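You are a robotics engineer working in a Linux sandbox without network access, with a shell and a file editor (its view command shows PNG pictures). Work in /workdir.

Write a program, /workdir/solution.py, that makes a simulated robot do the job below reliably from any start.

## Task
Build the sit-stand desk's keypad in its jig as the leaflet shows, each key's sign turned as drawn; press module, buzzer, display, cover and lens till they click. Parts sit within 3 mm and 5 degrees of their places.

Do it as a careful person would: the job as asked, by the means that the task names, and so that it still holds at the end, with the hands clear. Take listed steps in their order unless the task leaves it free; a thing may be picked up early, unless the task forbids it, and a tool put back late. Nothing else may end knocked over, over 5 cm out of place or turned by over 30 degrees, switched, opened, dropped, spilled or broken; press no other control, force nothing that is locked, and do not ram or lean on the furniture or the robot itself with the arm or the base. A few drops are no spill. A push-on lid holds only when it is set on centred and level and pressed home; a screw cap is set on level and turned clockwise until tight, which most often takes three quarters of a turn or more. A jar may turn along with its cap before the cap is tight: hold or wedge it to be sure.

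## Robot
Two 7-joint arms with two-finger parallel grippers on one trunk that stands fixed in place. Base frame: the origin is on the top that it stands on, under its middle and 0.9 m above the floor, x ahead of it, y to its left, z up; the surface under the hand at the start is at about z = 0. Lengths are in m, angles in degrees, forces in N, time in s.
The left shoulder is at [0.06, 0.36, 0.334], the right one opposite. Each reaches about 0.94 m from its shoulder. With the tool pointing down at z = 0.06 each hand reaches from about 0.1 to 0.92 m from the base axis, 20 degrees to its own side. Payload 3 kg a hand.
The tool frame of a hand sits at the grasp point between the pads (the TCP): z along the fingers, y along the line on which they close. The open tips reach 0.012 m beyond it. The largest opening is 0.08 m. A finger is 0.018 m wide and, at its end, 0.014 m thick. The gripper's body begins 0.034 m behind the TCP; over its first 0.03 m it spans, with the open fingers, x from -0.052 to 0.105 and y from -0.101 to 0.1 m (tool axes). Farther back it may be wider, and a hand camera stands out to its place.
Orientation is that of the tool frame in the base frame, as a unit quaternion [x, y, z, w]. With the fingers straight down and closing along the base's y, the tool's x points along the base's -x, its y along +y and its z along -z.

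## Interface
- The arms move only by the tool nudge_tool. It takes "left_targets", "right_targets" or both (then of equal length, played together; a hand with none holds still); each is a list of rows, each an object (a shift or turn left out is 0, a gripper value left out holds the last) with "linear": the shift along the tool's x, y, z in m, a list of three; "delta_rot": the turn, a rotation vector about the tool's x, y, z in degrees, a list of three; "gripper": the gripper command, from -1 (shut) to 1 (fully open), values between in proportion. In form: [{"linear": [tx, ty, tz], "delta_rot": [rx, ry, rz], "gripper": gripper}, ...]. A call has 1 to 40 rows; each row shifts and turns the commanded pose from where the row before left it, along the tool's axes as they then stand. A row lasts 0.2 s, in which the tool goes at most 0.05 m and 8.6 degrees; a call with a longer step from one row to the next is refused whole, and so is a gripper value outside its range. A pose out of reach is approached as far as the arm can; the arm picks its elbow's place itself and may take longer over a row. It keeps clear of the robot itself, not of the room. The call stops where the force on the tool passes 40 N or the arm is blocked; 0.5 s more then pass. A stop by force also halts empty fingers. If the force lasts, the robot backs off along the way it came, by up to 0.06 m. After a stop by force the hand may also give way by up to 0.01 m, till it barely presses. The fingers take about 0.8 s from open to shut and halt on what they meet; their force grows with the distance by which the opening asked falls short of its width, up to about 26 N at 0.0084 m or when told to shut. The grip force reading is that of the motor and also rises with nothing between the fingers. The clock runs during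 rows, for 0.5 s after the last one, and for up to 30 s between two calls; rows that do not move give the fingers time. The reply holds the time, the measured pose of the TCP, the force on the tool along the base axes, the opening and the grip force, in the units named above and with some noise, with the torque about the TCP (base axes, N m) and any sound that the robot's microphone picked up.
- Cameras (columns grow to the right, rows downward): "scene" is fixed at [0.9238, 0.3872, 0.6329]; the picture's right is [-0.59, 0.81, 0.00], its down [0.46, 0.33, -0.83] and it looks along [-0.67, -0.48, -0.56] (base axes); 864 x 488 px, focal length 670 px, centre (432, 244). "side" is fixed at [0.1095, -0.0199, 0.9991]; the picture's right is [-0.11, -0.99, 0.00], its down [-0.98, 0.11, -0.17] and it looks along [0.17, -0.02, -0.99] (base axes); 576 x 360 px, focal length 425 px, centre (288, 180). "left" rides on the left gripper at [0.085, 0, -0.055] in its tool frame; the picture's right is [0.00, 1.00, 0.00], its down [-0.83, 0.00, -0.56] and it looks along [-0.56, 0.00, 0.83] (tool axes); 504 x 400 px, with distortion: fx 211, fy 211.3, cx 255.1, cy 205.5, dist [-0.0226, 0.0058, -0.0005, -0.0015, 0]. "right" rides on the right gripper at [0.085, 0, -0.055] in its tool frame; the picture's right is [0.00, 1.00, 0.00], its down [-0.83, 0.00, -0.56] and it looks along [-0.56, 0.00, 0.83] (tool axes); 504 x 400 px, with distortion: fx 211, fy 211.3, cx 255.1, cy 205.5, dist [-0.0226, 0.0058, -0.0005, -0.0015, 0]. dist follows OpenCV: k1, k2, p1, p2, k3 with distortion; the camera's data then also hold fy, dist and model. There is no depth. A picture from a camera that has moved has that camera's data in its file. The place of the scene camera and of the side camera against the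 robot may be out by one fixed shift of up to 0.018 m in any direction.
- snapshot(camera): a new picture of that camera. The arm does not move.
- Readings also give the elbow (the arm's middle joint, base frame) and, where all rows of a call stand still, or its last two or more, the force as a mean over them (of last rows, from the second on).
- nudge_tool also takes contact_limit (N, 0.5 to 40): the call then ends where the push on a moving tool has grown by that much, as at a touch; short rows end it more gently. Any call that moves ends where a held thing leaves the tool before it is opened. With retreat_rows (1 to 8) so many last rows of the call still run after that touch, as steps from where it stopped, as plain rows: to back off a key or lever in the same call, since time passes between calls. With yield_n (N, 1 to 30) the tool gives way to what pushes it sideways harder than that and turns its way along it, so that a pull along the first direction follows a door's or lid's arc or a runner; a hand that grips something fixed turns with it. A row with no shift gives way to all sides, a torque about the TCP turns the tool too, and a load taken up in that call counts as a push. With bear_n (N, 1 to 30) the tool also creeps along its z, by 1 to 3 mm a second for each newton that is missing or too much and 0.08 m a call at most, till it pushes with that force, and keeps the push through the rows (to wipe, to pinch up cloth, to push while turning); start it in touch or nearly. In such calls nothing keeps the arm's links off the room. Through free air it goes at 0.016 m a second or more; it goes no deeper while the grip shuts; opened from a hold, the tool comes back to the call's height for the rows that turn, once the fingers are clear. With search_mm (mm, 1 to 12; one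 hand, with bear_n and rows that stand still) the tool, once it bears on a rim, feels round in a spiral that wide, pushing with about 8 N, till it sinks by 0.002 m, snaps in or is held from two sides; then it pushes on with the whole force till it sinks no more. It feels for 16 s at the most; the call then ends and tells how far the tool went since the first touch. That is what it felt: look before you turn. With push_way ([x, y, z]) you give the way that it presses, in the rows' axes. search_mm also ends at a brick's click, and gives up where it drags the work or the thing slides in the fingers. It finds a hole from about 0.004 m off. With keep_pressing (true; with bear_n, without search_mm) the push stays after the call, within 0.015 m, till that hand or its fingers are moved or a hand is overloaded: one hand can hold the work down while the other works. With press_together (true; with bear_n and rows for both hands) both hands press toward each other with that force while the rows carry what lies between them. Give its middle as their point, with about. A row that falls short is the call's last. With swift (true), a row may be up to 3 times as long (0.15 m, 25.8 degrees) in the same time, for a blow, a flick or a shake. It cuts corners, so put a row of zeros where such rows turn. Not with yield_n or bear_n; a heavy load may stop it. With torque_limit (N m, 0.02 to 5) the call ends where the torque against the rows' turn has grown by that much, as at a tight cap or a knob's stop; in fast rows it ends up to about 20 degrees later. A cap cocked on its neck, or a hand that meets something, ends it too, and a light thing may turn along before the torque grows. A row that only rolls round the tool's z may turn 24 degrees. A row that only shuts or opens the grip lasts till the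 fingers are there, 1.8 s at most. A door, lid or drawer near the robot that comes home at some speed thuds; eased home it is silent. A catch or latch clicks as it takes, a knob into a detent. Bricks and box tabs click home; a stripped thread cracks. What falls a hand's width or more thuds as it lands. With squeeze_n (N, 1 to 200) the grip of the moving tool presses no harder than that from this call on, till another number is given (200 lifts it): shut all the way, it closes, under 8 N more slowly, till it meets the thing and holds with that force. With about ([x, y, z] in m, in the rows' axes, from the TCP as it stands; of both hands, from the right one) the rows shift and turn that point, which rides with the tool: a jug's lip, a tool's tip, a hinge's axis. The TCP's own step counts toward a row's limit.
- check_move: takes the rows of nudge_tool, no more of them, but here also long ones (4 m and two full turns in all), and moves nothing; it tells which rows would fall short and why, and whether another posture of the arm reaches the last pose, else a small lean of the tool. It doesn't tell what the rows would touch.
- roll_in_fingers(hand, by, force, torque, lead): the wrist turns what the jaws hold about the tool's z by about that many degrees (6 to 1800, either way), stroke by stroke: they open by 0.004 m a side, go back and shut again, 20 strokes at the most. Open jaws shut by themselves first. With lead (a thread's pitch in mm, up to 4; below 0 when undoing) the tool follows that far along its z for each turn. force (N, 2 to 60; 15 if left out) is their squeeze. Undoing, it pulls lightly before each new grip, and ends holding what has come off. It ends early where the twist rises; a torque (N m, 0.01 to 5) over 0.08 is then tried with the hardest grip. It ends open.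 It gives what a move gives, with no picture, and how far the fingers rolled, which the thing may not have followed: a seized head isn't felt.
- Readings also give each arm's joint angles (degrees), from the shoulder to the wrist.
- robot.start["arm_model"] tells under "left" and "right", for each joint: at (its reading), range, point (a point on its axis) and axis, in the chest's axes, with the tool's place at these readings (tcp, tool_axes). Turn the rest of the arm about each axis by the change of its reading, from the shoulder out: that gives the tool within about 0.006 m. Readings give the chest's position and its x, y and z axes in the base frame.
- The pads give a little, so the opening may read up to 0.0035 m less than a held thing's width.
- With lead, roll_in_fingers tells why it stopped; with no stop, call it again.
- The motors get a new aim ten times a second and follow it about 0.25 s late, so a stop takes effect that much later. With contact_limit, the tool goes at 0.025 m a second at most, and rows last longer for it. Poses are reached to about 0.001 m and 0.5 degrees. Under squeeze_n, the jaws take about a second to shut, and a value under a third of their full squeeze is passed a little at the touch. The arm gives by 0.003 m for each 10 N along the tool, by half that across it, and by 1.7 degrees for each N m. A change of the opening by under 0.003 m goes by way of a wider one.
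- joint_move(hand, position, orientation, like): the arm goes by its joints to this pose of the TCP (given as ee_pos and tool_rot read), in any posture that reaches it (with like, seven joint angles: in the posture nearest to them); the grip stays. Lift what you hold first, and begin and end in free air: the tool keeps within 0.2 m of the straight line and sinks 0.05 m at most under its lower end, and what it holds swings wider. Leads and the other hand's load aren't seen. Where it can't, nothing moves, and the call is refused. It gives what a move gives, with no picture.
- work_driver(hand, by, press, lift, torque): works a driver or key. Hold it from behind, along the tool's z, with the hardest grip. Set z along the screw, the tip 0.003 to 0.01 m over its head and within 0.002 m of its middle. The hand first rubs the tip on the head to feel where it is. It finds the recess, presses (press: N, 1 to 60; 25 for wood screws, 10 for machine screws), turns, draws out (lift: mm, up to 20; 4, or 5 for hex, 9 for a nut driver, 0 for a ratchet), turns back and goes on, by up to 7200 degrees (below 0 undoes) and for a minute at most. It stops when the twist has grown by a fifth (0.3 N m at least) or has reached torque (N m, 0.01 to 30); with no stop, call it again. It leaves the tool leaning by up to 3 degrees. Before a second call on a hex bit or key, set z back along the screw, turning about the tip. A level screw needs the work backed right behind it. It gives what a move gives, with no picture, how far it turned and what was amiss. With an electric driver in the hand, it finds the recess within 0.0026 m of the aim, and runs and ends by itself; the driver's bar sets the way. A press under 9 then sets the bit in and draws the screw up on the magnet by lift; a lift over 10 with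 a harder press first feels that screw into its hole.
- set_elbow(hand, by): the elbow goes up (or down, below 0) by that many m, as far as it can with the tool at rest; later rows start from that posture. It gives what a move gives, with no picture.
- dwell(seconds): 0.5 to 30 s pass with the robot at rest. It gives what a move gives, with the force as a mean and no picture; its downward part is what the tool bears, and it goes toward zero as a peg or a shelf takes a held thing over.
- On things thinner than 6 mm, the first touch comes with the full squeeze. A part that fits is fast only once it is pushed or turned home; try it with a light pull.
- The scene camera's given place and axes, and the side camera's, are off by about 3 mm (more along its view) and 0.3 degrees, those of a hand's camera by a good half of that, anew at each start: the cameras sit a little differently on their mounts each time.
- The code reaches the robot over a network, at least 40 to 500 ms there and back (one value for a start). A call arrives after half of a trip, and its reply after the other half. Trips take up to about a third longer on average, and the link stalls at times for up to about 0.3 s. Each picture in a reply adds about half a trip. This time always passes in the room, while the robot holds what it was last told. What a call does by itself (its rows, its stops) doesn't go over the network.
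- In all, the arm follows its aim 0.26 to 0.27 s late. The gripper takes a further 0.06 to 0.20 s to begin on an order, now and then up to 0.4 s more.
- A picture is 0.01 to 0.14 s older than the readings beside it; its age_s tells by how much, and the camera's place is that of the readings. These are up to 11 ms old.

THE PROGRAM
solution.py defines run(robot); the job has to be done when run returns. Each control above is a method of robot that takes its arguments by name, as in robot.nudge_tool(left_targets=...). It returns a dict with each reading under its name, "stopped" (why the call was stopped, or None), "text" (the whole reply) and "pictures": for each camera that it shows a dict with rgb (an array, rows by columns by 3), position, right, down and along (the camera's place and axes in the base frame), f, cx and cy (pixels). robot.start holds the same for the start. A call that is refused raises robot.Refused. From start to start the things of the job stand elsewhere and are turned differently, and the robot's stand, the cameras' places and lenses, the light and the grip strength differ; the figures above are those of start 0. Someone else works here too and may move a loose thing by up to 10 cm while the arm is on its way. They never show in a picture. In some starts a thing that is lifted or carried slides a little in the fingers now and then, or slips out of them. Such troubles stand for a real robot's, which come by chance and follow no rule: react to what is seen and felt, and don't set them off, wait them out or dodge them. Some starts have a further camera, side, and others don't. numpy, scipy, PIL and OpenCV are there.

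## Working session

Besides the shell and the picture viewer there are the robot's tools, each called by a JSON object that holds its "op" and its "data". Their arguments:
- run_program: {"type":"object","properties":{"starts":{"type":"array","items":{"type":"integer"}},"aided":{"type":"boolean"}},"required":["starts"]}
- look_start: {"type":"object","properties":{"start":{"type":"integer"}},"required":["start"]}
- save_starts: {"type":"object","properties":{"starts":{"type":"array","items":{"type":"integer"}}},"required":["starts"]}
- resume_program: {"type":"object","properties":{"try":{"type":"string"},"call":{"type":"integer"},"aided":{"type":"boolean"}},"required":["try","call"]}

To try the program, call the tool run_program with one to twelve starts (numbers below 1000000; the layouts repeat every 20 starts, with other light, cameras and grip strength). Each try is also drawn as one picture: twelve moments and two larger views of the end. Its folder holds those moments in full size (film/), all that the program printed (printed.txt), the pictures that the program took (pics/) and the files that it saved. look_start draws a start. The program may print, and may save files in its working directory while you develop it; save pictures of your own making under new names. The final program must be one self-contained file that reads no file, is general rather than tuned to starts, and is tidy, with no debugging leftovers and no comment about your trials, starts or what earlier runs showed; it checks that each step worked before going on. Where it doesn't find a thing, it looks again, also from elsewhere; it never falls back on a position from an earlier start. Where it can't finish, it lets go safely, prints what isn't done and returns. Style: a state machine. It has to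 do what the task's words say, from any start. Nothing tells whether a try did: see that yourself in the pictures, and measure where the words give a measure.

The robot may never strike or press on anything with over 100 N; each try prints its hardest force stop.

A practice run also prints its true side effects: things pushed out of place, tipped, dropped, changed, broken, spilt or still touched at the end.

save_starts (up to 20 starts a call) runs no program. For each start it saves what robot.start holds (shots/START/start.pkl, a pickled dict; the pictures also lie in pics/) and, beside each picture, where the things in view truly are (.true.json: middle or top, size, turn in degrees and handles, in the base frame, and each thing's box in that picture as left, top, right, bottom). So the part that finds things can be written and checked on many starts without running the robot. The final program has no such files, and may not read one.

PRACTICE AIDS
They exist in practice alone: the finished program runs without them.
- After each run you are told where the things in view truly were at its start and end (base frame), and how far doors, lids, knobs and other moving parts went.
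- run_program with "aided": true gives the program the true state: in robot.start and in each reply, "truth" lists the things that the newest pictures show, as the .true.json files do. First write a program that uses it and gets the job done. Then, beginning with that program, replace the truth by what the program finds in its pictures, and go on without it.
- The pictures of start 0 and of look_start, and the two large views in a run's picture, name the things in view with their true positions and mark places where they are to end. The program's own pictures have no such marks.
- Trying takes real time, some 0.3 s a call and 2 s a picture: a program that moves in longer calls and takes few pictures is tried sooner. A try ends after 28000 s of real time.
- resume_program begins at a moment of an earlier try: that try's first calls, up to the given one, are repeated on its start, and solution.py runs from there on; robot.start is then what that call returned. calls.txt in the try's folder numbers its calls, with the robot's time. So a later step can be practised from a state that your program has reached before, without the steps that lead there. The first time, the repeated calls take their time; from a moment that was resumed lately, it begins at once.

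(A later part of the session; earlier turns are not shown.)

```bash
cd /workdir && cat src/c_vision.py src/d_search.py
```

```text
# ---------------------------------------------------------------- pictures and edge fitting

CAMERA = make_pose((0.085, 0, -0.055), turn(Y, -34.25) @ turn(Z, 90))
FULL_OPENING = 0.08
TIP = 12 * MM


def finger_blocks(opening):
    """The two fingers in the tool frame."""
    inner = opening / MM / 2
    return [Block.of((-wide, wide), (side * (inner + near), side * (inner + far)), span)
            for wide, near, far, span in ((9, 0, 14, (-7, 12)), (10, 6, 21, (-18, -3)), (11, 8, 28, (-34, -18)))
            for side in (-1, 1)]


@dataclass
class Mount:
    """What is known of one hand camera's errors."""
    error: np.ndarray = field(default_factory=lambda: np.zeros(7))      # shift, turn and scale in its own frame
    offsets: list = field(default_factory=list)                         # its stated places against the tool's
    white: np.ndarray = field(default_factory=lambda: np.ones(3))       # the table's colour in its pictures
    contrast: float = 48.0      # the steepness of its clearest edges, which is less if it is dim or blurred

    def balance(self, views):
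        pixels = np.concatenate([view.rgb[:250:5, ::5].reshape(-1, 3) for view in views])
        by_blue = pixels[np.argsort(pixels[:, 2] / (pixels[:, 0] + 1))]
        self.white = np.median(by_blue[len(pixels) // 12:len(pixels) // 3], axis=0)
        self.contrast = np.percentile([np.linalg.norm(slopes_of(view.rgb[:250]), axis=2) for view in views], 99)


def slopes_of(image):
    """The slope at each spot as a complex number."""
    return cv2.Sobel(image, -1, 1, 0, scale=1 / 8) + 1j * cv2.Sobel(image, -1, 0, 1, scale=1 / 8)


def likeness(rgb, colour):
    """From 0 to 1: how much white-balanced pixels look like a colour, in shade or with some gloss."""
    rgb = np.maximum(rgb, 0) + 0.02
    hue = np.stack([np.log(rgb[..., 0] / rgb[..., 1]), np.log(rgb[..., 2] / rgb[..., 1])], -1)
    strength = np.hypot(*colour[:2])
    along = np.array(colour[:2]) / strength
    return np.exp(-((hue @ along - strength) / (0.08 + 0.35 * strength)) ** 2
                  - ((hue @ [-along[1], along[0]]) / (0.07 + 0.15 * strength)) ** 2
                  - ((np.log(rgb.mean(-1)) - colour[2]) / 0.8) ** 2)


def grain_of(rgb, faint):
    """Each spot's edge direction as a doubled angle, with a strength that levels off at 1."""
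    doubled = (slopes_of(np.log(np.maximum(rgb, 0) + 0.1).astype(np.float32)) ** 2).sum(-1)
    doubled /= np.abs(doubled) + faint ** 2
    return np.stack([doubled.real, doubled.imag], -1)


class View:
    """One picture of a hand camera, with the pose of the tool that carried it."""

    def __init__(self, picture, tool, opening, mount):
        self.rgb = cv2.GaussianBlur(np.asarray(picture['rgb'], np.float32), (0, 0), 0.5)
        axes = Rotation.from_matrix(np.c_[picture['right'], picture['down'], picture['along']])
        self.stated = make_pose(picture['position'], axes.as_matrix())
        self.focal = np.array([picture['f'], picture.get('fy', picture['f'])])
        self.centre = np.array([picture['cx'], picture['cy']])
        self.distortion = np.array(picture.get('dist', np.zeros(5)), float)
        self.mount = mount
        mount.offsets.append(self.stated[:3, 3] - (tool @ CAMERA)[:3, 3])
        self.remount()
        self.open = np.zeros(self.rgb.shape[:2], np.uint8)
        self.open[4:-4, 4:-4] = 1
        for block in [*finger_blocks(opening), Block.of((-24, 22), (-102, 102), (-60, -34))]:
            outline = self.project(block.at(self.tool, 1.0 * MM).skin(0.03))
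            cv2.fillConvexPoly(self.open, cv2.convexHull(outline.round().astype(np.int32)), 0)

    def remount(self):
        """Takes over what the mount knows by now."""
        error, nominal = self.mount.error, shifted(self.stated, -np.median(self.mount.offsets, axis=0))
        self.tool = nominal @ inverse(CAMERA)
        self.camera = nominal @ make_pose(error[:3], turn(error[3:6]))
        self.eye = self.camera[:3, 3]
        self.zoom = 1 + error[6]

    @cached_property
    def grain(self):
        return grain_of(self.rgb / self.mount.white, 0.12)

    def project(self, points):
        local = (np.asarray(points) - self.eye) @ self.camera[:3, :3]
        depth = np.maximum(local[..., 2], 1e-3)
        x, y = np.clip(local[..., 0] / depth, -3, 3), np.clip(local[..., 1] / depth, -3, 3)
        k1, k2, p1, p2, k3 = self.distortion
        r2 = np.minimum(x * x + y * y, 3)
        radial = 1 + r2 * (k1 + r2 * (k2 + r2 * k3))
        bent = np.stack([x * radial + 2 * p1 * x * y + p2 * (r2 + 2 * x * x),
                         y * radial + p1 * (r2 + 2 * y * y) + 2 * p2 * x * y], -1)
        return bent * self.focal * self.zoom + self.centre

    def rays(self, pixels):
        plain = (np.asarray(pixels, float).reshape(-1, 1, 2) - self.centre) / (self.focal * self.zoom)
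        ideal = cv2.undistortPoints(plain, np.eye(3), self.distortion)[:, 0]
        return unit(np.c_[ideal, np.ones(len(ideal))] @ self.camera[:3, :3].T)

    def sample(self, pixels):
        pixels = np.asarray(pixels, np.float32)
        return cv2.remap(self.rgb, pixels[..., 0], pixels[..., 1], cv2.INTER_CUBIC, None, cv2.BORDER_REPLICATE)

    def colours(self, points):
        pixels = self.project(points if points.ndim == 3 else points[None])
        return self.sample(pixels).reshape(points.shape) / self.mount.white

    def shows(self, points, blocks=()):
        pixels = np.clip(self.project(points).round().astype(int), 0, np.array(self.open.shape[::-1]) - 1)
        shown = self.open[pixels[..., 1], pixels[..., 0]] > 0
        for block in blocks:
            shown &= ~block.hides(points, self.eye)
        return shown

    def outline(self, shape, pose, blocks):
        """A shape's edge points that show in the picture, their pixels and the way the edges run there."""
        points, tangents = shape.seen_from(apply(inverse(pose), self.eye))
        shown = self.shows(apply(pose, points), blocks)
        pixels = self.project(apply(pose, points[shown]))
        return points[shown], pixels, unit(self.project(apply(pose, (points + 1e-4 * tangents)[shown])) - pixels)

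    def find_edges(self, pixels, along, reach):
        """Looks across each model edge: where the picture's edge lies, its normal and its strength."""
        normals = np.c_[-along[:, 1], along[:, 0]]
        steps = np.arange(-reach - 1, reach + 1.01, 0.25)
        across = pixels[:, None] + normals[:, None] * steps[:, None]
        profile = sum(self.sample(across + k * along[:, None]) for k in (-1, 0, 1)) / 3
        slope = np.linalg.norm(profile[:, 4:] - profile[:, :-4], axis=2)
        before, middle, after = slope[:, :-2], slope[:, 1:-1], slope[:, 2:]
        steps = steps[3:-3]
        peaks = np.where((middle > before) & (middle >= after), middle, 0)
        best = np.arange(len(pixels)), (np.sqrt(peaks) * np.exp(-(steps / reach) ** 2)).argmax(1)
        bend = np.minimum(before[best] - 2 * middle[best] + after[best], -1e-6)
        offsets = steps[best[1]] + 0.25 * np.clip(0.5 * (before[best] - after[best]) / bend, -1, 1)
        return pixels + normals * offsets[:, None], normals, peaks[best] / self.mount.contrast


@dataclass
class Fit:
    pose: np.ndarray
    score: float
    count: int

    @property
    def evidence(self):
        """Grows with each edge point that is found and falls with each one that is missing."""
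        return self.count * (self.score - 0.3)


def slide(shape, start, views, reach, blocks=(), axes=(X, Y)):
    """Tries all shifts along two axes up to a reach, for where the pictures' edges run most like the shape's."""
    centre = apply(start, shape.centre)
    step = min(np.linalg.norm(view.eye - centre) / view.focal[0] for view in views)
    ticks = np.linspace(-reach, reach, 2 * int(reach / step) + 1)
    shifts = np.stack(np.meshgrid(ticks, ticks), -1).reshape(-1, 2) @ axes
    total, count = np.zeros(len(shifts)), 0
    for view in views:
        _, pixels, along = view.outline(shape, start, blocks)
        if len(pixels):
            moved = pixels + (view.project(centre + shifts) - view.project(centre))[:, None]
            doubled = -(along @ [1, 1j]) ** 2
            grain = cv2.remap(view.grain, moved.astype(np.float32), None, cv2.INTER_LINEAR)
            total += grain.reshape(len(shifts), -1) @ np.c_[doubled.real, doubled.imag].ravel()
            count += len(pixels)
    return Fit(shifted(start, shifts[total.argmax()]), total.max() / max(count, 1), count)


def fit_shape(shape, start, views, freedom, reaches=(5, 3, 2, 1.5), blocks=(), axes=np.eye(3), mount=None):
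    """Moves a shape until its edges lie on the pictures' edges.

    freedom holds how far it may plausibly be from start: three shifts (mm) and three turns
    (degrees) along axes. If mount is given, the camera's mount is fitted too.
    The score is the share of the edge points that found a clear edge right under them;
    it is less if those of one direction found none.
    """
    scale = np.r_[np.array(freedom[:3]) * MM, freedom[3:]]
    if mount is not None:
        scale = np.r_[scale, [3 * MM] * 3, [0.3] * 3, 0.002]
        first_error = mount.error
    pivot = apply(start, shape.centre)

    def pose_for(state):
        change = state * scale
        if mount is not None:
            mount.error = first_error + change[6:]
            for view in views:
                view.remount()
        rotation = turn(axes @ change[3:6])
        return make_pose(pivot - rotation @ pivot + axes @ change[:3], rotation) @ start

    def misses(state):
        pose = pose_for(state)
        return np.concatenate([((view.project(apply(pose, points)) - found) * normals).sum(1)
                               for view, points, found, normals in matches])

    state = np.zeros(len(scale))
    for reach in reaches:
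        pose, matches, strengths = pose_for(state), [], []
        for view in views:
            points, pixels, along = view.outline(shape, pose, blocks)
            if len(points):
                found, normals, strength = view.find_edges(pixels, along, reach)
                matches.append((view, points, found, normals))
                strengths.append(strength)
        if not matches:
            return Fit(pose, 0.0, 0)
        trust = np.clip((np.concatenate(strengths) - 0.04) / 0.17, 0, 1)
        miss = misses(state)
        slopes = np.stack([(misses(state + step) - miss) / 1e-3 for step in 1e-3 * np.eye(len(state))], 1)
        change = np.zeros(len(state))
        for width in (reach / 2, reach / 3, reach / 4, reach / 4):
            weights = trust / (1 + ((miss + slopes @ change) / width) ** 2) / (2 * width) ** 2
            weighted = slopes.T * weights
            change = -np.linalg.solve(weighted @ slopes + np.eye(len(state)), weighted @ miss + state)
        state = state + change
    found = trust * np.exp(-(misses(state) / 0.8) ** 2)
    ways = (np.concatenate([match[3] for match in matches]) @ [[1, 0.7, 0, -0.7], [0, 0.7, 1, 0.7]]) ** 4
    weakest = ((found @ ways + 1) / (ways.sum(0) + 1)).min()
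    return Fit(pose_for(state), float(min(found.mean(), weakest + 0.25)), len(found))


# ---------------------------------------------------------------- finding things in pictures

CUBE_TURNS = Rotation.create_group('O').as_matrix().round()
LEAFLET_SIZE = (420, 320)


@dataclass(eq=False)
class Thing:
    kind: Kind
    pose: np.ndarray
    score: float = 0.0
    tint: float = 0.0       # how well it has shown its colour so far; glare may hide it in a later picture

    @property
    def centre(self):
        return apply(self.pose, self.kind.shape.centre)

    def blocks(self, grow=0.0):
        return self.kind.shape.blocks_at(self.pose, grow)

    def distance_to(self, other):
        points = apply(self.pose, np.r_[self.kind.shape.skin, [self.kind.body.pose[:3, 3]]])
        return min(block.distance(points).min() for block in other.blocks())

    def lies_on(self, other):
        """Whether the other thing would lift or tip this one as it rises."""
        body = other.kind.body.at(other.pose)
        points = body.at(np.eye(4), -np.minimum(body.half, 2 * MM)).skin(4 * MM)
        points = np.concatenate([points + rise * MM * Z for rise in range(3, 24, 3)])
        points = points[body.distance(points) > 2.5 * MM]
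        return any(block.distance(points).min() < 0 for block in self.blocks(MM))

    def shows_through(self, other, views):
        """Whether this thing's edges still show in pictures where the other thing should hide them."""
        if self.distance_to(other) > 0.02:
            return False
        whole, rest = (slide(self.kind.shape, self.pose, views, 1.5 * MM, blocks) for blocks in ([], other.blocks(-MM)))
        hidden = whole.count - rest.count
        return hidden > 8 and whole.score * whole.count - rest.score * rest.count > hidden * max(0.7 * rest.score, 0.2)

    def overlaps(self, other):
        return min(self.distance_to(other), other.distance_to(self)) < -2.5 * MM


class TopView:
    """Pictures laid flat on one level; each spot comes from the picture that sees it most steeply."""
    CELL = 1.5 * MM
    FLATTEST = 0.55

    def __init__(self, views, level, around=None, reach=0.22):
        middles = np.array([view.eye[:2] for view in views] if around is None else [around[:2]])
        self.level = level
        self.low = np.maximum(middles.min(0) - reach, (0.06, -0.57))
        high = np.minimum(middles.max(0) + reach, (0.6, 0.57))
        xs, ys = (np.arange(a, b, self.CELL) for a, b in zip(self.low, high))
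        points = np.stack(np.broadcast_arrays(xs[None], ys[:, None], level), -1)
        self.rgb = np.ones(points.shape, np.float32)
        self.grain = np.zeros((*points.shape[:2], 2), np.float32)
        self.eyes = np.zeros(points.shape) + Z
        steepest = np.full(points.shape[:2], self.FLATTEST)
        for view in views:
            shown = cv2.erode(view.shows(points).astype(np.uint8), np.ones((3, 3)))
            steep = shown * unit(view.eye - points)[..., 2]
            rgb, better = view.colours(points).astype(np.float32), steep > steepest
            self.rgb[better], self.eyes[better], steepest[better] = rgb[better], view.eye, steep[better]
            self.grain[better] = grain_of(rgb, 0.1)[better]
        self.grain = cv2.GaussianBlur(self.grain, (0, 0), 0.7)
        self.seen = steepest > self.FLATTEST

    def place(self, cells):
        return self.low + np.asarray(cells) * self.CELL

    def match(self, shape, rotation):
        """For each spot, how well the shape's outline fits with its centre there."""
        points, tangents = shape.seen_from(shape.centre + rotation.T @ [0.02, 0.02, 1])
        cells = np.round((points - shape.centre) @ rotation[:2].T / self.CELL).astype(int)
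        doubled = -(tangents @ rotation[:2].T @ [1, 1j]) ** 2
        reach = np.abs(cells).max(0)
        stencil = np.zeros(2 * reach[::-1] + 1, complex)
        np.add.at(stencil, tuple((cells + reach).T[::-1]), doubled / np.abs(doubled).sum())
        return sum(cv2.filter2D(self.grain[..., i], -1, part.astype(np.float32), borderType=cv2.BORDER_CONSTANT)
                   for i, part in enumerate((stencil.real, stencil.imag)))

    def candidates(self, kind, rest, count, taken=()):
        """The likeliest sightings (eye, point, rotation) of a thing that lies with one of its sides up."""
        size, upright = np.abs(rest) @ kind.shape.size, rest[2, 2] > 0.5
        if not kind.small:
            period = kind.period
        elif upright and abs(size[0] - size[1]) < MM:
            period = 90 if kind.period else 1
        else:
            period = 180
        yaws = np.arange(0, period, min(15, 0.4 / size[:2].max()))
        matches = np.array([self.match(kind.shape, turn(Z, yaw) @ rest) for yaw in yaws])
        width = int(size[:2].min() / self.CELL) | 1
        colour = cv2.blur(cv2.dilate(likeness(self.rgb, kind.colour).astype(np.float32), np.ones((5, 5))), (width, width))
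        score = matches.max(0) * np.sqrt(np.clip(colour / 0.5, 0.1, 1))
        for block in taken:
            outline = (block.skin(0.01)[:, :2] - self.low) / self.CELL
            cv2.fillConvexPoly(score, cv2.convexHull(outline.round().astype(np.int32)), 0)
        peaks = np.argwhere((score == cv2.dilate(score, np.ones((width, width)))) & (score > 0.08))
        peaks = sorted(peaks, key=lambda cell: -score[tuple(cell)])[:count]
        doubts = (0, 90) if not upright and abs(size[0] - size[1]) < 3 * MM else (0,)
        return [(self.eyes[row, column], np.r_[self.place((column, row)), self.level],
                 turn(Z, yaws[matches[:, row, column].argmax()] + more) @ rest)
                for row, column in peaks for more in doubts]


def locate_mat(views):
    top = TopView(views, MAT_TOP)
    mask = ((likeness(top.rgb, MAT_COLOUR) > 0.4) & top.seen).astype(np.uint8)
    _, labels, stats, _ = cv2.connectedComponentsWithStats(cv2.morphologyEx(mask, cv2.MORPH_OPEN, np.ones((5, 5))))
    large = 1 + np.flatnonzero(stats[1:, cv2.CC_STAT_AREA] * top.CELL ** 2 > 0.04 ** 2)
    if not len(large):
        return None
    centre, size, yaw = cv2.minAreaRect(np.argwhere(np.isin(labels, large))[:, ::-1].astype(np.float32))
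    return Block(flat_pose([*top.place(centre), MAT_TOP - 1], yaw), np.r_[(np.array(size) + 2.5) * top.CELL / 2, 1])


def locate_leaflet(first, second):
    """The leaflet's stand as a block behind its printed face, from two pictures of it."""
    sift = cv2.SIFT_create(contrastThreshold=0.015)
    (spots1, marks1), (spots2, marks2) = (
        sift.detectAndCompute(cv2.cvtColor(view.rgb, cv2.COLOR_RGB2GRAY).astype(np.uint8), view.open)
        for view in (first, second))
    pairs = [a for a, b in cv2.BFMatcher().knnMatch(marks1, marks2, k=2) if a.distance < 0.85 * b.distance]
    rays1 = first.rays([spots1[pair.queryIdx].pt for pair in pairs])
    rays2 = second.rays([spots2[pair.trainIdx].pt for pair in pairs])
    across, base = np.cross(rays1, rays2), second.eye - first.eye
    lengths = (np.cross(base, rays2) * across).sum(1) / ((across ** 2).sum(1) + 1e-12)
    points = first.eye + rays1 * lengths[:, None]
    points = points[(np.abs(unit(across) @ base) < 3 * MM) & (lengths > 0) & (lengths < 0.7) & (points[:, 2] > 0.03)]
    if len(points) < 12:
        return None
    triples = points[np.random.default_rng(0).integers(len(points), size=(500, 3))]
    normals = unit(np.cross(triples[:, 1] - triples[:, 0], triples[:, 2] - triples[:, 0]))
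    near = np.abs(normals @ points.T - (normals * triples[:, 0]).sum(1, keepdims=True)) < 3 * MM
    face = points[near[(near.sum(1) * (np.abs(normals[:, 0]) > 0.5)).argmax()]]
    if len(face) < 12:
        return None
    normal = np.linalg.svd(face - face.mean(0))[2][2]
    normal *= np.sign(normal[0])
    sideways = unit(np.cross(Z, normal))
    pose = make_pose(face.mean(0), np.c_[normal, sideways, np.cross(normal, sideways)])
    span = apply(inverse(pose), face)[:, 1] / MM
    foot = -pose[2, 3] / pose[2, 2] / MM
    width, height = LEAFLET_SIZE
    return Block.of((0, 100), (span.max() - width, span.min() + width), (foot, foot + height)).at(pose)


def rests_of(kind):
    """The ways in which a thing can lie, the flat one first."""
    if not kind.small:
        return [np.eye(3)]
    square = abs(kind.shape.size[0] - kind.shape.size[1]) < MM
    return [np.eye(3), turn(X, 90)] + ([] if square else [turn(Y, 90)])


@cache
def lookalikes(kind):
    """The turns that leave a thing's rough outline as it is, but not the thing itself."""
    found = []
    for rotation in sorted(CUBE_TURNS, key=lambda r: -np.trace(r) - 10 * r[2, 2]):
        same_outline = abs(rotation[2, 2]) == 1 and np.allclose(np.abs(rotation) @ kind.shape.size, kind.shape.size)
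        is_new = all((other.T @ rotation)[2, 2] < 1 or wrap(yaw_of(other.T @ rotation), kind.period or 90)
                     for other in found)
        if same_outline and is_new and (rotation[2, 2] > 0 or kind.small or kind is FRAME):
            found.append(rotation)
    return found


@cache
def twins(kind):
    """The shifts and turns of a long part after which its row of key places looks much the same."""
    middle, pitch = make_pose(X * MM * FRAME_AT[0] * (kind is not FRAME)), (KEYS_X[1] - KEYS_X[0]) * MM
    return [middle @ flat_pose(X * along * pitch, yaw) @ inverse(middle)
            for along in (0, -1, 1) for yaw in (0, 180)[:kind.period // 180]][1:] if not kind.small else []


def colour_share(kind, pose, views, blocks=()):
    """From 0 to 1: how well the better half of a thing's surface shows its colour."""
    points = apply(pose, kind.body.at(np.eye(4), -min(1.2 * MM, kind.body.half.min())).skin(kind.body.half.max() / 4))
    shares = []
    for view in views:
        shown = points[view.shows(points, blocks)]
        if len(shown) > 5:
            values = np.sort(likeness(view.colours(shown), kind.colour))
            shares.append(values[len(values) // 2:].mean())
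    return max(shares, default=0.0)


def best_views(point, views, count=3):
    shown = [view for view in views if view.shows(point + 5 * MM * np.array([X, -X, Y, -Y])).all()]
    return sorted(shown, key=lambda view: np.linalg.norm(view.eye - point))[:count]


def lies_flat(pose):
    return np.abs(pose[2, :3]).max() > 0.999


def as_thing(kind, fit, views, blocks, tint):
    """The thing that a fit stands for, with a score that also goes by its colour."""
    tint = max(tint, colour_share(kind, fit.pose, views, blocks))
    return Thing(kind, fit.pose, fit.score * min(1.0, 0.3 + 1.4 * tint), tint)


def recognise(kind, starts, views, ground, blocks=(), reach=6 * MM, tint=0.0):
    """The thing of a kind that best explains the pictures near some rough poses, without sinking into the ground."""
    shape = kind.shape

    def fit_from(start, freedom, reaches):
        fit = fit_shape(shape, start, views, freedom, reaches, blocks)
        sunk = min(0, *(block.distance(apply(fit.pose, shape.skin)).min() for block in ground))
        return Fit(fit.pose, fit.score * np.exp(-(sunk / (3 * MM)) ** 4), fit.count)

    def best_of(slid):
        fits = [fit_from(fit.pose, (2, 2, 0.2, 0.02, 0.02, 6) if lies_flat(fit.pose) else (2, 2, 1.5, 6, 6, 6),
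                         (3, 2, 1.5)) for fit in sorted(slid, key=lambda fit: -fit.evidence)[:6]]
        return max(fits, key=lambda fit: fit.evidence * (1.1 if lies_flat(fit.pose) else 1))

    fit = best_of(slide(shape, shape.turned(start, rotation), views, reach, blocks)
                  for start in starts for rotation in lookalikes(kind))
    if not kind.small:
        other = best_of(slide(shape, fit.pose @ twin, views, reach, blocks) for twin in twins(kind))
        fit = max(fit, other, key=lambda fit: fit.evidence)
    freer = fit_from(fit.pose, (1, 1, 1, 4, 4, 3), (2, 1.5))
    return as_thing(kind, freer if freer.score > fit.score + 0.06 else fit, views, blocks, tint)
```

```bash
cd /workdir && cat src/e_bench.py src/f_arm.py
```

```text
# ---------------------------------------------------------------- the work place

TABLE = Block.of((-1000, 2000), (-2000, 2000), (-1000, TABLE_TOP / MM))
MAST = [Block.of((-50, 50), (-50, 50), (0, 62), round=True), Block.of((-5, 45), (-25, 25), (0, 900), round=True),
        Block.of((-40, 74), (-27, 27), (85, 110))]
SURROUNDINGS = [Block.of((-1000, 2000), (side * 610, side * 2000), (0, 100)) for side in (-1, 1)]
HAND = [Block.of((-24, 24), (-102, 102), (-50, -34)), Block.of((-33, 33), (-102, 102), (-110, -50)),
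        Block.of((-52, -28), (-18, 18), (-82, -46)), Block.of((30, 112), (-26, 26), (-100, -46)),
        Block.of((-55, 55), (-55, 55), (-260, -100), round=True)]
# An arm keeps its fingers and these balls on its hand (x, y, z and radius in mm) out of the posts round each base.
BALLS = np.array([(x, y, z, 14.5) for x in (-7, 7) for y in range(-87, 88, 29) for z in (-45, -90)]
                 + [(x, y, z, radius) for y in (-12, 0, 12)
                    for x, z, radius in ((96, -49, 0), (107.5, -65, 0), (-47.5, -50.5, 7.5))]) * MM
SEARCH_ORDER = [(BOARD, COVER, FRAME), (LENS, DISPLAY, SIT, STAND, DOME), (MODULE, ARROW), (BUZZER,)]
LAYERS = (17 * MM, 24 * MM, 37 * MM)    # where the tops of things lie: on the mat, on other things, on the keypad
HOLLOW = (FRAME, COVER)
FOUND, SURE = 0.47, 0.56                # the least score at which a thing counts as seen, and one that leaves no doubt


@cache
def finger_skin(opening_mm):
    return np.concatenate([block.skin(2.5 * MM) for block in finger_blocks(opening_mm * MM)])


@cache
def hand_skin(opening_mm):
    """Points over the fingers and, with a margin, over the rest of the hand."""
    return np.concatenate([finger_skin(opening_mm)] + [block.at(np.eye(4), 1.5 * MM).skin(9 * MM) for block in HAND])


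@cache
def hand_balls(opening_mm):
    fingers = np.concatenate([block.skin(6 * MM) for block in finger_blocks(opening_mm * MM)])
    return np.r_[BALLS, np.pad(fingers, ((0, 0), (0, 1)))]


def posts_round(base):
    """The foot and column of an arm, and the wider collar that sits a little off their axis."""
    collar = base + np.array([5.2, -6.4 * np.sign(base[1])]) * MM
    return [Block(make_pose([*centre, height * MM]), np.array([radius, radius, half]) * MM, round=True)
            for centre, radius, height, half in ((base, 72, 200, 200), (collar, 93.3, 96, 64.5))]


def hand_points(opening, held=None, grip=None):
    points = hand_skin(round(opening / MM))
    return points if held is None else np.r_[points, apply(grip, held.kind.shape.skin)]


def clearance(points, blocks, enough):
    """The least distance between points and blocks, as far as it is less than enough."""
    points = points[np.argsort(points[:, 2])]
    for block in blocks:
        low, high = block.bounds
        near = points[:np.searchsorted(points[:, 2], high[2] + enough)]
        near = near[((near > low - enough) & (near < high + enough)).all(1)]
        if len(near):
            enough = min(enough, block.distance(near).min())
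    return enough


def is_clear(points, blocks, margin):
    return clearance(points, blocks, margin) >= margin


class Bench:
    """What is known of the work place."""

    def __init__(self):
        self.mat = self.leaflet = self.jig = None
        self.risers = []
        self.stands = {}        # for each kind that is laid out on risers, its pose on them
        self.loose = []
        self.built = {}         # for each step that is done, its part
        self.mistaken = []      # things that a closer look did not bear out
        self.least = FOUND      # the score that a thing needs; it is eased while a part stays unfound

    def assembly(self):
        return [] if self.jig is None else [Thing(JIG, self.jig), *self.built.values()]

    def place_of(self, step):
        """Where a step's part belongs, going by the part that guides it."""
        keypad = self.jig
        for other, thing in self.built.items():
            if thing.kind is step.guide:
                keypad = thing.pose @ inverse(other.pose)
        return flat_pose([*keypad[:2, 3], BOARD_SEAT], yaw_of(keypad)) @ step.pose

    def line_up(self, guide, views, blocks):
        """Measures a guide anew, since the keypad has some play in its jig."""
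        for thing in self.built.values():
            if thing.kind is guide:
                others = [block for other in self.built.values() if other is not thing for block in other.blocks(MM)]
                fit = fit_shape(guide.shape, thing.pose, views, (1, 1, 0.05, 0.02, 0.02, 0.3), (3, 2, 1.5), blocks + others)
                if fit.count > 40 and fit.score > 0.55:
                    thing.pose = fit.pose

    def measure_placed(self, step, views):
        """The part of a step as it lies at its place."""
        kind, shape = step.kind, step.kind.shape
        self.line_up(step.guide, views, shape.blocks_at(self.place_of(step), 2 * MM))
        place = self.place_of(step)
        blocks = [block for other, thing in self.built.items()
                  if other is not step and thing.kind not in (BOARD, COVER) for block in thing.blocks()]

        def fit_from(start):
            return fit_shape(shape, slide(shape, start, views, 2 * MM, blocks).pose, views,
                             (1, 1, 1, 3, 3, 2), (3, 2, 1.5), blocks)

        fit = max((fit_from(shifted(place, rise * MM * Z)) for rise in (0, 2, 4, 6)),
                  key=lambda fit: fit.score - 10 * abs(fit.pose[2, 3] - place[2, 3]))
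        others = [fit_from(shape.turned(fit.pose, rotation)) for rotation in lookalikes(kind)[1:] if rotation[2, 2] > 0]
        others += [fit_from(fit.pose @ twin) for twin in twins(kind)]
        fit = max([fit] + [other for other in others if other.score > fit.score + 0.05], key=lambda fit: fit.score)
        return as_thing(kind, fit, views, blocks, 0.0)

    def record(self, step, pose):
        """Notes a step as done, with its part lying level at its seat."""
        height = self.place_of(step)[2, 3]
        self.built[step] = Thing(step.kind, flat_pose([*pose[:2, 3], height], yaw_of(pose)))

    def offset(self, step, thing):
        """How far a thing is from a step's place: sideways, upward, and its turn or tilt in degrees."""
        pose = inverse(self.place_of(step)) @ thing.pose
        yaw = wrap(yaw_of(pose), step.kind.period) if step.kind.period else 0
        return np.linalg.norm(pose[:2, 3]), pose[2, 3], max(abs(yaw), tilt_of(pose))

    def is_on_place(self, step, thing):
        """Whether a thing lies over a step's place, if not yet home."""
        return np.less(self.offset(step, thing), (step.play * MM, 6 * MM, 20)).all()

    def is_buried(self, step):
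        """Whether a loose thing lies where a step's part belongs."""
        return any(thing.overlaps(Thing(step.kind, self.place_of(step))) for thing in self.loose)

    def things_on(self, thing):
        return [other for other in self.loose if other is not thing and other.lies_on(thing)]

    def solids(self, but=None):
        """The blocks of the jig and of all parts."""
        return [block for thing in self.assembly() + self.loose if thing is not but for block in thing.blocks()]

    def fixtures(self):
        """The blocks of all that is not to be moved."""
        standing = [block.at(np.eye(4), 3 * MM) for block in [*MAST, *SURROUNDINGS, self.leaflet] if block]
        built = [block for thing in self.assembly() for block in thing.blocks()]
        return [block for block in [TABLE, self.mat] if block] + self.risers + standing + built

    def obstacles(self, but=None):
        return self.fixtures() + [block for thing in self.loose if thing is not but for block in thing.blocks(MM)]

    def missing(self):
        kinds = [step.kind for step in STEPS if step not in self.built]
        for thing in self.loose:
            if thing.kind in kinds:
                kinds.remove(thing.kind)
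        return kinds

    def beyond_mat(self, place):
        """How far a place lies outside the mat's outline, and the direction away from the mat."""
        distances = self.mat.distance(np.r_[place[:2], -1] + MM * np.array([NEITHER, X, Y]))
        return distances[0], unit(np.r_[distances[1:] - distances[0], 0])

    def ground(self):
        """The table, and the mat as far as it surely reaches."""
        return [TABLE, self.mat.at(np.eye(4), -3 * MM * (X + Y))]

    def supports(self, kind, place, rotation, but=None):
        """The levels and slopes on which a thing may rest at a place."""
        radius = np.linalg.norm(kind.shape.size[:2]) / 2 + 6 * MM
        beyond, outward = self.beyond_mat(place)
        found = []
        if beyond < radius:
            found += [(MAT_TOP, NEITHER)] + [(MAT_TOP + RISER, NEITHER)] * (kind in RISERS)
        if beyond > -radius:
            found.append((TABLE_TOP, NEITHER))
        if abs(beyond) < radius:
            found += [(TABLE_TOP, np.cross(Z, outward) * slope) for slope in ((12, 24) if kind.small else (4, 10, 17))]
        footprint = apply(kind.shape.resting(place, rotation, 0), kind.shape.skin)[::5] * [1, 1, 0]
        tops = sorted({round(block.pose[2, 3] + block.half[2], 3) for block in self.solids(but) + self.risers
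                       if block.distance(footprint + block.pose[2, 3] * Z).min() < 2 * MM})
        found += [(top, NEITHER) for top in tops]
        if tops:
            along, across = rotation[:, :2].T
            leans = [18 * X, 18 * Y] if kind.small else [5 * across, *np.outer((9, 18, 28, 39), along)]
            found += [(level, sign * lean) for level in (found[0][0], *tops[:2]) for lean in leans for sign in (1, -1)]
        return found

    def restings(self, kind, eye, point, rotation, but=None):
        """The poses in which a thing may rest whose top is seen from an eye toward a point."""
        shape, poses = kind.shape, []
        for level, slope in self.supports(kind, point, rotation, but):
            leaning = turn(slope) @ rotation
            top = apply(shape.resting(point, leaning, level), shape.centre)[2] + np.abs(rotation[2]) @ shape.size / 2
            place = eye + (point - eye) * (eye[2] - top) / (eye[2] - point[2])
            poses.append(shape.resting(place, leaning, level))
        return poses

    def lookalike_risers(self, kind):
        """The wooden risers have much the colour and the width of a dome on its side."""
        return [block.at(np.eye(4), 3 * MM) for block in self.risers if kind is DOME]

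    def is_lookalike_rim(self, thing):
        """So has the jig's rim."""
        beyond = (np.abs(apply(inverse(self.jig), thing.centre)) - JIG.body.half)[:2].max()
        return thing.kind is DOME and abs(thing.pose[2, 2]) < 0.7 and -12 * MM < beyond < 2 * MM

    def guesses(self, kind, count, views, top, taken):
        taken = taken + self.lookalike_risers(kind)
        sightings = [sighting for rest in rests_of(kind) for sighting in top.candidates(kind, rest, count, taken)]
        guesses = [recognise(kind, self.restings(kind, eye, point, rotation), best_views(point, views), self.ground())
                   for eye, point, rotation in sightings if best_views(point, views)]
        return [guess for guess in guesses if not self.is_lookalike_rim(guess)]

    def find_jig(self, views):
        """The jig's rough pose, from single pictures, since the cameras are not yet matched to each other."""
        fits = [fit_shape(JIG.shape, make_pose(point, rotation), [view], (4, 4, 3, 0.5, 0.5, 2), (6, 4, 3, 2, 1.5))
                for _, point, rotation in TopView(views, JIG_TOP).candidates(JIG, np.eye(3), 3, [self.leaflet])
                for view in best_views(point, views)]
        best = max(fits, key=lambda fit: fit.evidence, default=None)
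        if best is None or best.score < 0.55:
            return None
        return flat_pose([*best.pose[:2, 3], JIG_TOP], -90 + wrap(yaw_of(best.pose) + 90, 180))

    def taken(self, kind, layer):
        """The blocks over which a kind is not looked for in one of the layers."""
        things = [thing for thing in self.assembly() + self.loose
                  if (True, kind.small and thing.kind.small, thing.kind is kind)[layer]]
        return [self.leaflet] + [block for thing in things for block in thing.blocks(-2 * MM * bool(layer))]

    def is_credible(self, guess, layer, views):
        """Whether a guess is good enough and has room. Other things may reach into the hollow parts."""
        others = self.assembly() + self.loose
        if layer and guess.kind not in HOLLOW and any(other.shows_through(guess, views) for other in others):
            return False
        if layer:
            sure = guess.kind in HOLLOW and guess.score > SURE
            others = [] if sure else [thing for thing in others if thing.kind is not FRAME]
        refuted = any(thing.kind is guess.kind and np.linalg.norm(thing.centre - guess.centre) < 8 * MM
                      for thing in self.mistaken)
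        least = self.least if self.beyond_mat(guess.centre)[0] < 0.14 else SURE
        return guess.score > least and not refuted and not any(map(guess.overlaps, others))

    def search(self, views, layers=(0, 1, 2)):
        """Looks for the missing parts, and adds those that it finds."""
        tops = {layer: TopView(views, LAYERS[layer]) for layer in layers}
        for group in SEARCH_ORDER:
            wanted, guesses = Counter(kind for kind in self.missing() if kind in group), []
            for layer, (kind, count) in itertools.product(layers, wanted.items()):
                found = self.guesses(kind, count + 1 + 2 * kind.small, views, tops[layer], self.taken(kind, layer))
                guesses += [(guess, layer) for guess in found]
            guesses.sort(key=lambda pair: (pair[1] if pair[0].score > SURE else len(LAYERS), -pair[0].score))
            for guess, layer in guesses:
                if guess.kind in self.missing() and self.is_credible(guess, layer, best_views(guess.centre, views)):
                    self.add(guess)

    def add(self, thing):
        self.loose.append(thing)
        if thing.kind in RISERS and abs(thing.pose[2, 3] - MAT_TOP - RISER) < 2 * MM and tilt_of(thing.pose) < 2:
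            if self.beyond_mat(thing.centre)[0] < 0 and np.linalg.norm(thing.centre - self.jig[:3, 3]) > 0.06:
                self.risers += [block.at(thing.pose) for block in RISERS[thing.kind]]
                self.stands.setdefault(thing.kind, thing.pose)

    def measure(self, thing, views):
        """Measures a loose thing anew from close pictures, or forgets it if they do not show it."""
        kind, centre = thing.kind, thing.centre
        blocks = self.solids(but=thing)
        upright = [turn(Z, yaw_of(thing.pose))] if tilt_of(thing.pose) < 45 else []
        starts = [thing.pose] + [kind.shape.resting(centre, rotation, level) for rotation in upright
                                 for level, slope in self.supports(kind, centre, rotation, thing) if not slope.any()]
        best = recognise(kind, starts, views, self.ground(), blocks, 4 * MM, thing.tint)
        if best.score < 0.6 or tilt_of(best.pose) > 5:
            top = TopView(views, centre[2] + kind.shape.size[2] / 2, centre, kind.shape.size[0] / 2 + 0.03)
            for rest in rests_of(kind):
                for eye, point, rotation in top.candidates(kind, rest, 1, blocks + self.lookalike_risers(kind)):
                    starts = self.restings(kind, eye, point, rotation, thing)
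                    guess = recognise(kind, starts, views, self.ground(), blocks, 4 * MM)
                    if guess.score > best.score + 0.03 and not self.is_lookalike_rim(guess):
                        best = guess
        if best.score > self.least:
            thing.pose, thing.score, thing.tint = best.pose, best.score, best.tint
        else:
            self.forget(thing)

    def forget(self, thing):
        self.loose.remove(thing)
        self.mistaken.append(thing)

    def drop_vanished(self, views):
        """Forgets the loose things that the pictures should show and do not."""
        for thing in list(self.loose):
            near = [view for view in best_views(thing.centre, views) if np.linalg.norm(view.eye - thing.centre) < 0.2]
            if near:
                fit = fit_shape(thing.kind.shape, thing.pose, near, (2, 2, 1, 2, 2, 3), blocks=self.solids(but=thing))
                if fit.count > 30 and fit.score < 0.25:
                    self.forget(thing)


# ---------------------------------------------------------------- arms

DOWN = np.diag([-1.0, 1.0, -1.0])
GIVE = 0.3 * MM         # of the arm, along the tool, for each newton
WRIST_BACK, WRIST_ASIDE = 0.21, 0.088       # where the wrist lies from the TCP
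FOLDED, STRETCHED = 0.215, 0.8              # how near to the shoulder and how far from it the wrist gets
ROOMY = 0.35                                # how far from the base the wrist turns freely
EASY_POSTURE = [0, -10, 0, 140, 0, 50, 0]
GENTLE, FULL_SQUEEZE = 6, 200               # limits of the fingers' force


class Trouble(Exception):
    """A step did not go as planned; the job takes it up again."""


def tool_pose(position, yaw, pitch=0.0):
    """The tool pointing down; a pitch above zero lifts the camera's side."""
    return make_pose(position, turn(Z, yaw) @ turn(Y, pitch) @ DOWN)


def looking_at(point, yaw, pitch, distance):
    """The tool pose from which the hand's camera looks straight at a point."""
    tool = tool_pose(NEITHER, yaw, pitch)
    return shifted(tool, point - apply(tool @ CAMERA, distance * Z))


def backed_off(tool, distance):
    return shifted(tool, -distance * tool[:3, 2])


class Arm:
    """One arm: keeps track of its commanded pose and turns poses into rows."""

    def __init__(self, robot, side, sounds):
        self.robot, self.side, self.sounds = robot, side, sounds
        self.sign = 1 if side == 'left' else -1
        start = robot.start
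        self.shoulder = np.array(start['chest position']) + start['arm_model'][side]['point'][0]
        self.bases = self.shoulder[:2] * [[1, 1], [1, -1]]
        self.posts = [posts_round(base) for base in self.bases]
        self.rest = tool_pose((0.3, 0.62 * self.sign, 0.2), 0)
        self.stood_back = 0     # degrees by which the idle arm is turned backward from its rest
        self.mount = Mount()
        self.read(start)
        self.aim, self.width = self.pose, self.opening

    def read(self, reply):
        self.stopped = reply.get('stopped') or ''
        self.pose = make_pose(reply[self.side + '_ee_pos'],
                              Rotation.from_quat(reply[self.side + '_tool_rot']).as_matrix())
        self.opening = reply[self.side + '_opening']
        self.force = np.array(reply[self.side + '_force'])
        self.joints = reply[self.side + '_joint angles']
        self.sounds += re.findall('snap|click|pop', str(reply.get('heard')))

    @property
    def resting(self):
        return self.stood_back > 0 or gap_between(self.pose, self.rest)[0] < 0.03

    @property
    def holds(self):
        """Whether the fingers still stand as far apart as the thing that they took is wide."""
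        return self.opening > self.width - 4 * MM

    @property
    def wound_up(self):
        """Whether the upper arm or the forearm is rolled so far round that little is in reach."""
        return max(abs(self.joints[2]), abs(self.joints[4])) > 110

    def wrist(self, pose):
        """A pose as yaw, lean and twist; the yaw is counted the way that the wrist can get there."""
        lean = swing(-Z, pose[:3, 2])
        yaw = yaw_of(make_pose(rotation=turn(-lean) @ pose[:3, :3] @ DOWN))
        reach = pose[:3, 3] - self.shoulder
        middle = np.degrees(np.arctan2(reach[1], reach[0])) - 45 * self.sign
        return middle + wrap(yaw - middle), lean, abs(wrap(yaw - middle))

    def effort(self, pose):
        """How awkward it is for the arm to work at a pose and to rise from it; beyond 10 it is not worth trying."""
        reach = apply(pose, -WRIST_BACK * Z) - self.shoulder
        risen = reach + Z * np.clip(-reach[2], 0, 0.05)

        def passes(post):
            along = np.clip((post - self.bases[0]) @ reach[:2] / (reach[:2] @ reach[:2]), 0, 1)
            return np.linalg.norm(self.bases[0] + along * reach[:2] - post)

        fold = (risen @ risen + WRIST_ASIDE ** 2 - FOLDED ** 2) / (
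            2 * WRIST_ASIDE * np.sqrt(risen @ risen - (risen @ pose[:3, 2]) ** 2 + 1e-9))
        if fold < 0.5 or np.linalg.norm(reach) > STRETCHED or passes(MAST[1].pose[:2, 3]) < 0.1:
            return np.inf
        tightness = (max(0, 1.1 - fold) / 0.18, max(0, 0.195 - passes(self.bases[1])) / 0.018)
        return (np.square(tightness).sum() + (self.wrist(pose)[2] / 150) ** 4
                + ((np.linalg.norm(reach[:2]) - 0.44) / 0.3) ** 2)

    def crowding(self, pose, opening):
        """A cost like the effort, for a hand that comes near the base of either arm."""
        nearest = np.linalg.norm(self.bases - pose[:2, 3], axis=1).argmin()
        if np.linalg.norm(pose[:2, 3] - self.bases[nearest]) > 0.26:
            return 0.0
        balls = hand_balls(round(opening / MM))
        room = min((post.distance(apply(pose, balls[:, :3])) - balls[:, 3]).min() for post in self.posts[nearest])
        return (max(0, 4 * MM - room) / (1.5 * MM)) ** 2

    def strain(self, pose, opening):
        return self.effort(pose) + self.crowding(pose, opening)

    def roomy(self, pose):
        """The pose, moved so far from the arm's own base that the hand is free to rise and to turn."""
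        away = (apply(pose, -WRIST_BACK * Z) - self.shoulder) * [1, 1, 0]
        return shifted(pose, unit(away) * max(0, ROOMY - np.linalg.norm(away)))

    def course(self, start, goal):
        """Points from start to goal: a straight line, bent where it comes near the arm's own base."""
        points = np.linspace(start, goal, 41) - self.shoulder
        radii = np.hypot(points[:, 0], points[:, 1])
        points[:, :2] *= np.maximum(1, min(ROOMY, radii[0], radii[-1]) / radii)[:, None]
        return points + self.shoulder

    def path(self, start, goals, step, turn_step=7.5):
        poses = []
        for goal in goals:
            (yaw0, lean0, _), (yaw1, lean1, _) = self.wrist(start), self.wrist(goal)
            distance, angle = gap_between(start, goal)
            if angle < 30 and distance < 0.1:
                yaw1 = yaw0 + wrap(yaw1 - yaw0)
            course = self.course(start[:3, 3], goal[:3, 3])
            length = 40 * np.linalg.norm(np.diff(course, axis=0), axis=1).max()
            sweep = abs(yaw1 - yaw0) + np.linalg.norm(lean1 - lean0)
            count = max(1, int(np.ceil(max(length / step, sweep / turn_step) - 1e-6)))
            for t in np.arange(1, count + 1) / count:
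                rotation = turn(lean0 + t * (lean1 - lean0)) @ turn(Z, yaw0 + t * (yaw1 - yaw0)) @ DOWN
                poses.append(make_pose([np.interp(40 * t, np.arange(41), c) for c in course.T], rotation))
            start = goal
        return poses

    @staticmethod
    def rows(start, poses):
        steps = [inverse(a) @ b for a, b in zip([start] + poses, poses)]
        return [{'linear': s[:3, 3].tolist(), 'delta_rot': turn_of(s[:3, :3]).tolist()} for s in steps]

    def send(self, rows, end, **options):
        """Runs rows that should end at a pose. Tells whether they did."""
        reply = self.robot.nudge_tool(**{self.side + '_targets': rows}, **options)
        self.read(reply)
        distance, angle = gap_between(self.pose, end)
        self.aim = end if not self.stopped and distance < 3 * MM and angle < 1 else self.pose
        return not self.stopped and distance < 12 * MM and angle < 4

    def move(self, *goals, step=0.04, **options):
        poses = self.path(self.aim, goals, step)
        for first in range(0, len(poses), 40):
            piece = poses[first:first + 40]
            if not self.send(self.rows(self.aim, piece), piece[-1], **options):
                return False
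        return True

    def can_reach(self, *goals):
        paths = (self.path(self.aim, goals, 0.04 * scale, 7.5 * scale) for scale in (1, 2, 4, 8))
        rows = self.rows(self.aim, next(poses for poses in paths if len(poses) <= 40))
        try:
            reply = self.robot.check_move(**{self.side + '_targets': rows})
        except self.robot.Refused:
            return False
        return 'short' not in reply['text']

    def move_by_joints(self, goal):
        """Goes to a pose in free air, into an easy posture."""
        orientation = Rotation.from_matrix(goal[:3, :3]).as_quat().tolist()
        try:
            self.read(self.robot.set_elbow(hand=self.side, by=0.3))
            self.read(self.robot.joint_move(hand=self.side, position=goal[:3, 3].tolist(),
                                            orientation=orientation, like=EASY_POSTURE))
        except self.robot.Refused as refusal:
            print(f'The {self.side} arm keeps its posture: {refusal}')
        self.aim = self.pose

    def stand_back(self, angle):
        """Turns the idle arm about its base, which takes its shoulder out of the other arm's way."""
        base = make_pose(self.shoulder)
        if angle != self.stood_back:
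            self.move(*[base @ flat_pose(NEITHER, part * self.sign) @ inverse(base) @ self.rest
                        for part in np.linspace(self.stood_back, angle, 5)[1:]])
        self.stood_back = angle

    def settle(self, goal, gains=(0.7, 0.45, 0.3)):
        """Brings the tool onto a goal close by. It lands with some scatter, so the corrections fade."""
        for gain in gains:
            miss = goal[:3, 3] - self.pose[:3, 3]
            twist = turn_of(goal[:3, :3] @ self.pose[:3, :3].T)
            self.move(make_pose(self.aim[:3, 3] + gain * miss, turn(gain * twist) @ self.aim[:3, :3]))

    def feel(self, shift, limit=3, step=2 * MM):
        """Shifts the tool slowly. Tells whether it got there without a touch."""
        return self.move(shifted(self.aim, shift), step=step, contact_limit=limit)

    def bear(self, force, shifts=(NEITHER,) * 8, **options):
        """Pushes along the fingers with a force while the tool shifts, then eases off where it has got to."""
        self.send([{'linear': (shift @ self.aim[:3, :3]).tolist()} for shift in shifts], self.aim,
                  bear_n=force, **options)
        if not self.stopped:
            push = max(0.0, -self.force @ self.pose[:3, 2])
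            self.send([{'linear': [0, 0, -GIVE * push]}], self.pose)

    def wiggle(self, centre, radius):
        """Bears lightly on the work and circles round a place, so that a part on a rim drops in."""
        circle = [centre + radius * turn(Z, angle) @ X for angle in range(0, 361, 30)]
        self.bear(3, np.diff([self.pose[:3, 3], *[centre] * 3, *circle, *[centre] * 3], axis=0) * [1, 1, 0])

    def set_width(self, width):
        self.width = float(np.clip(width, 0, FULL_OPENING))
        self.send([{'gripper': 2 * self.width / FULL_OPENING - 1}, {}, {}], self.aim, squeeze_n=FULL_SQUEEZE)

    def open_to(self, width, leeway=3 * MM):
        """Sets the empty fingers to a width, unless they are about there."""
        if max(abs(self.width - width), abs(self.opening - width)) > leeway:
            self.set_width(width)
            if abs(self.opening - width) > 3 * MM:
                raise Trouble('the fingers are blocked')

    def grip(self, least):
        """Closes the fingers gently, and then with the full squeeze, unless they have closed beyond a width."""
        self.send([{'gripper': -1}], self.aim, squeeze_n=GENTLE)
        if self.opening > least:
            self.send([{'gripper': -1}, {}], self.aim, squeeze_n=FULL_SQUEEZE)
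        self.width = self.opening

    def look(self):
        picture = self.robot.snapshot(camera=self.side)['pictures'][self.side]
        return View(picture, self.pose, self.width, self.mount)
```

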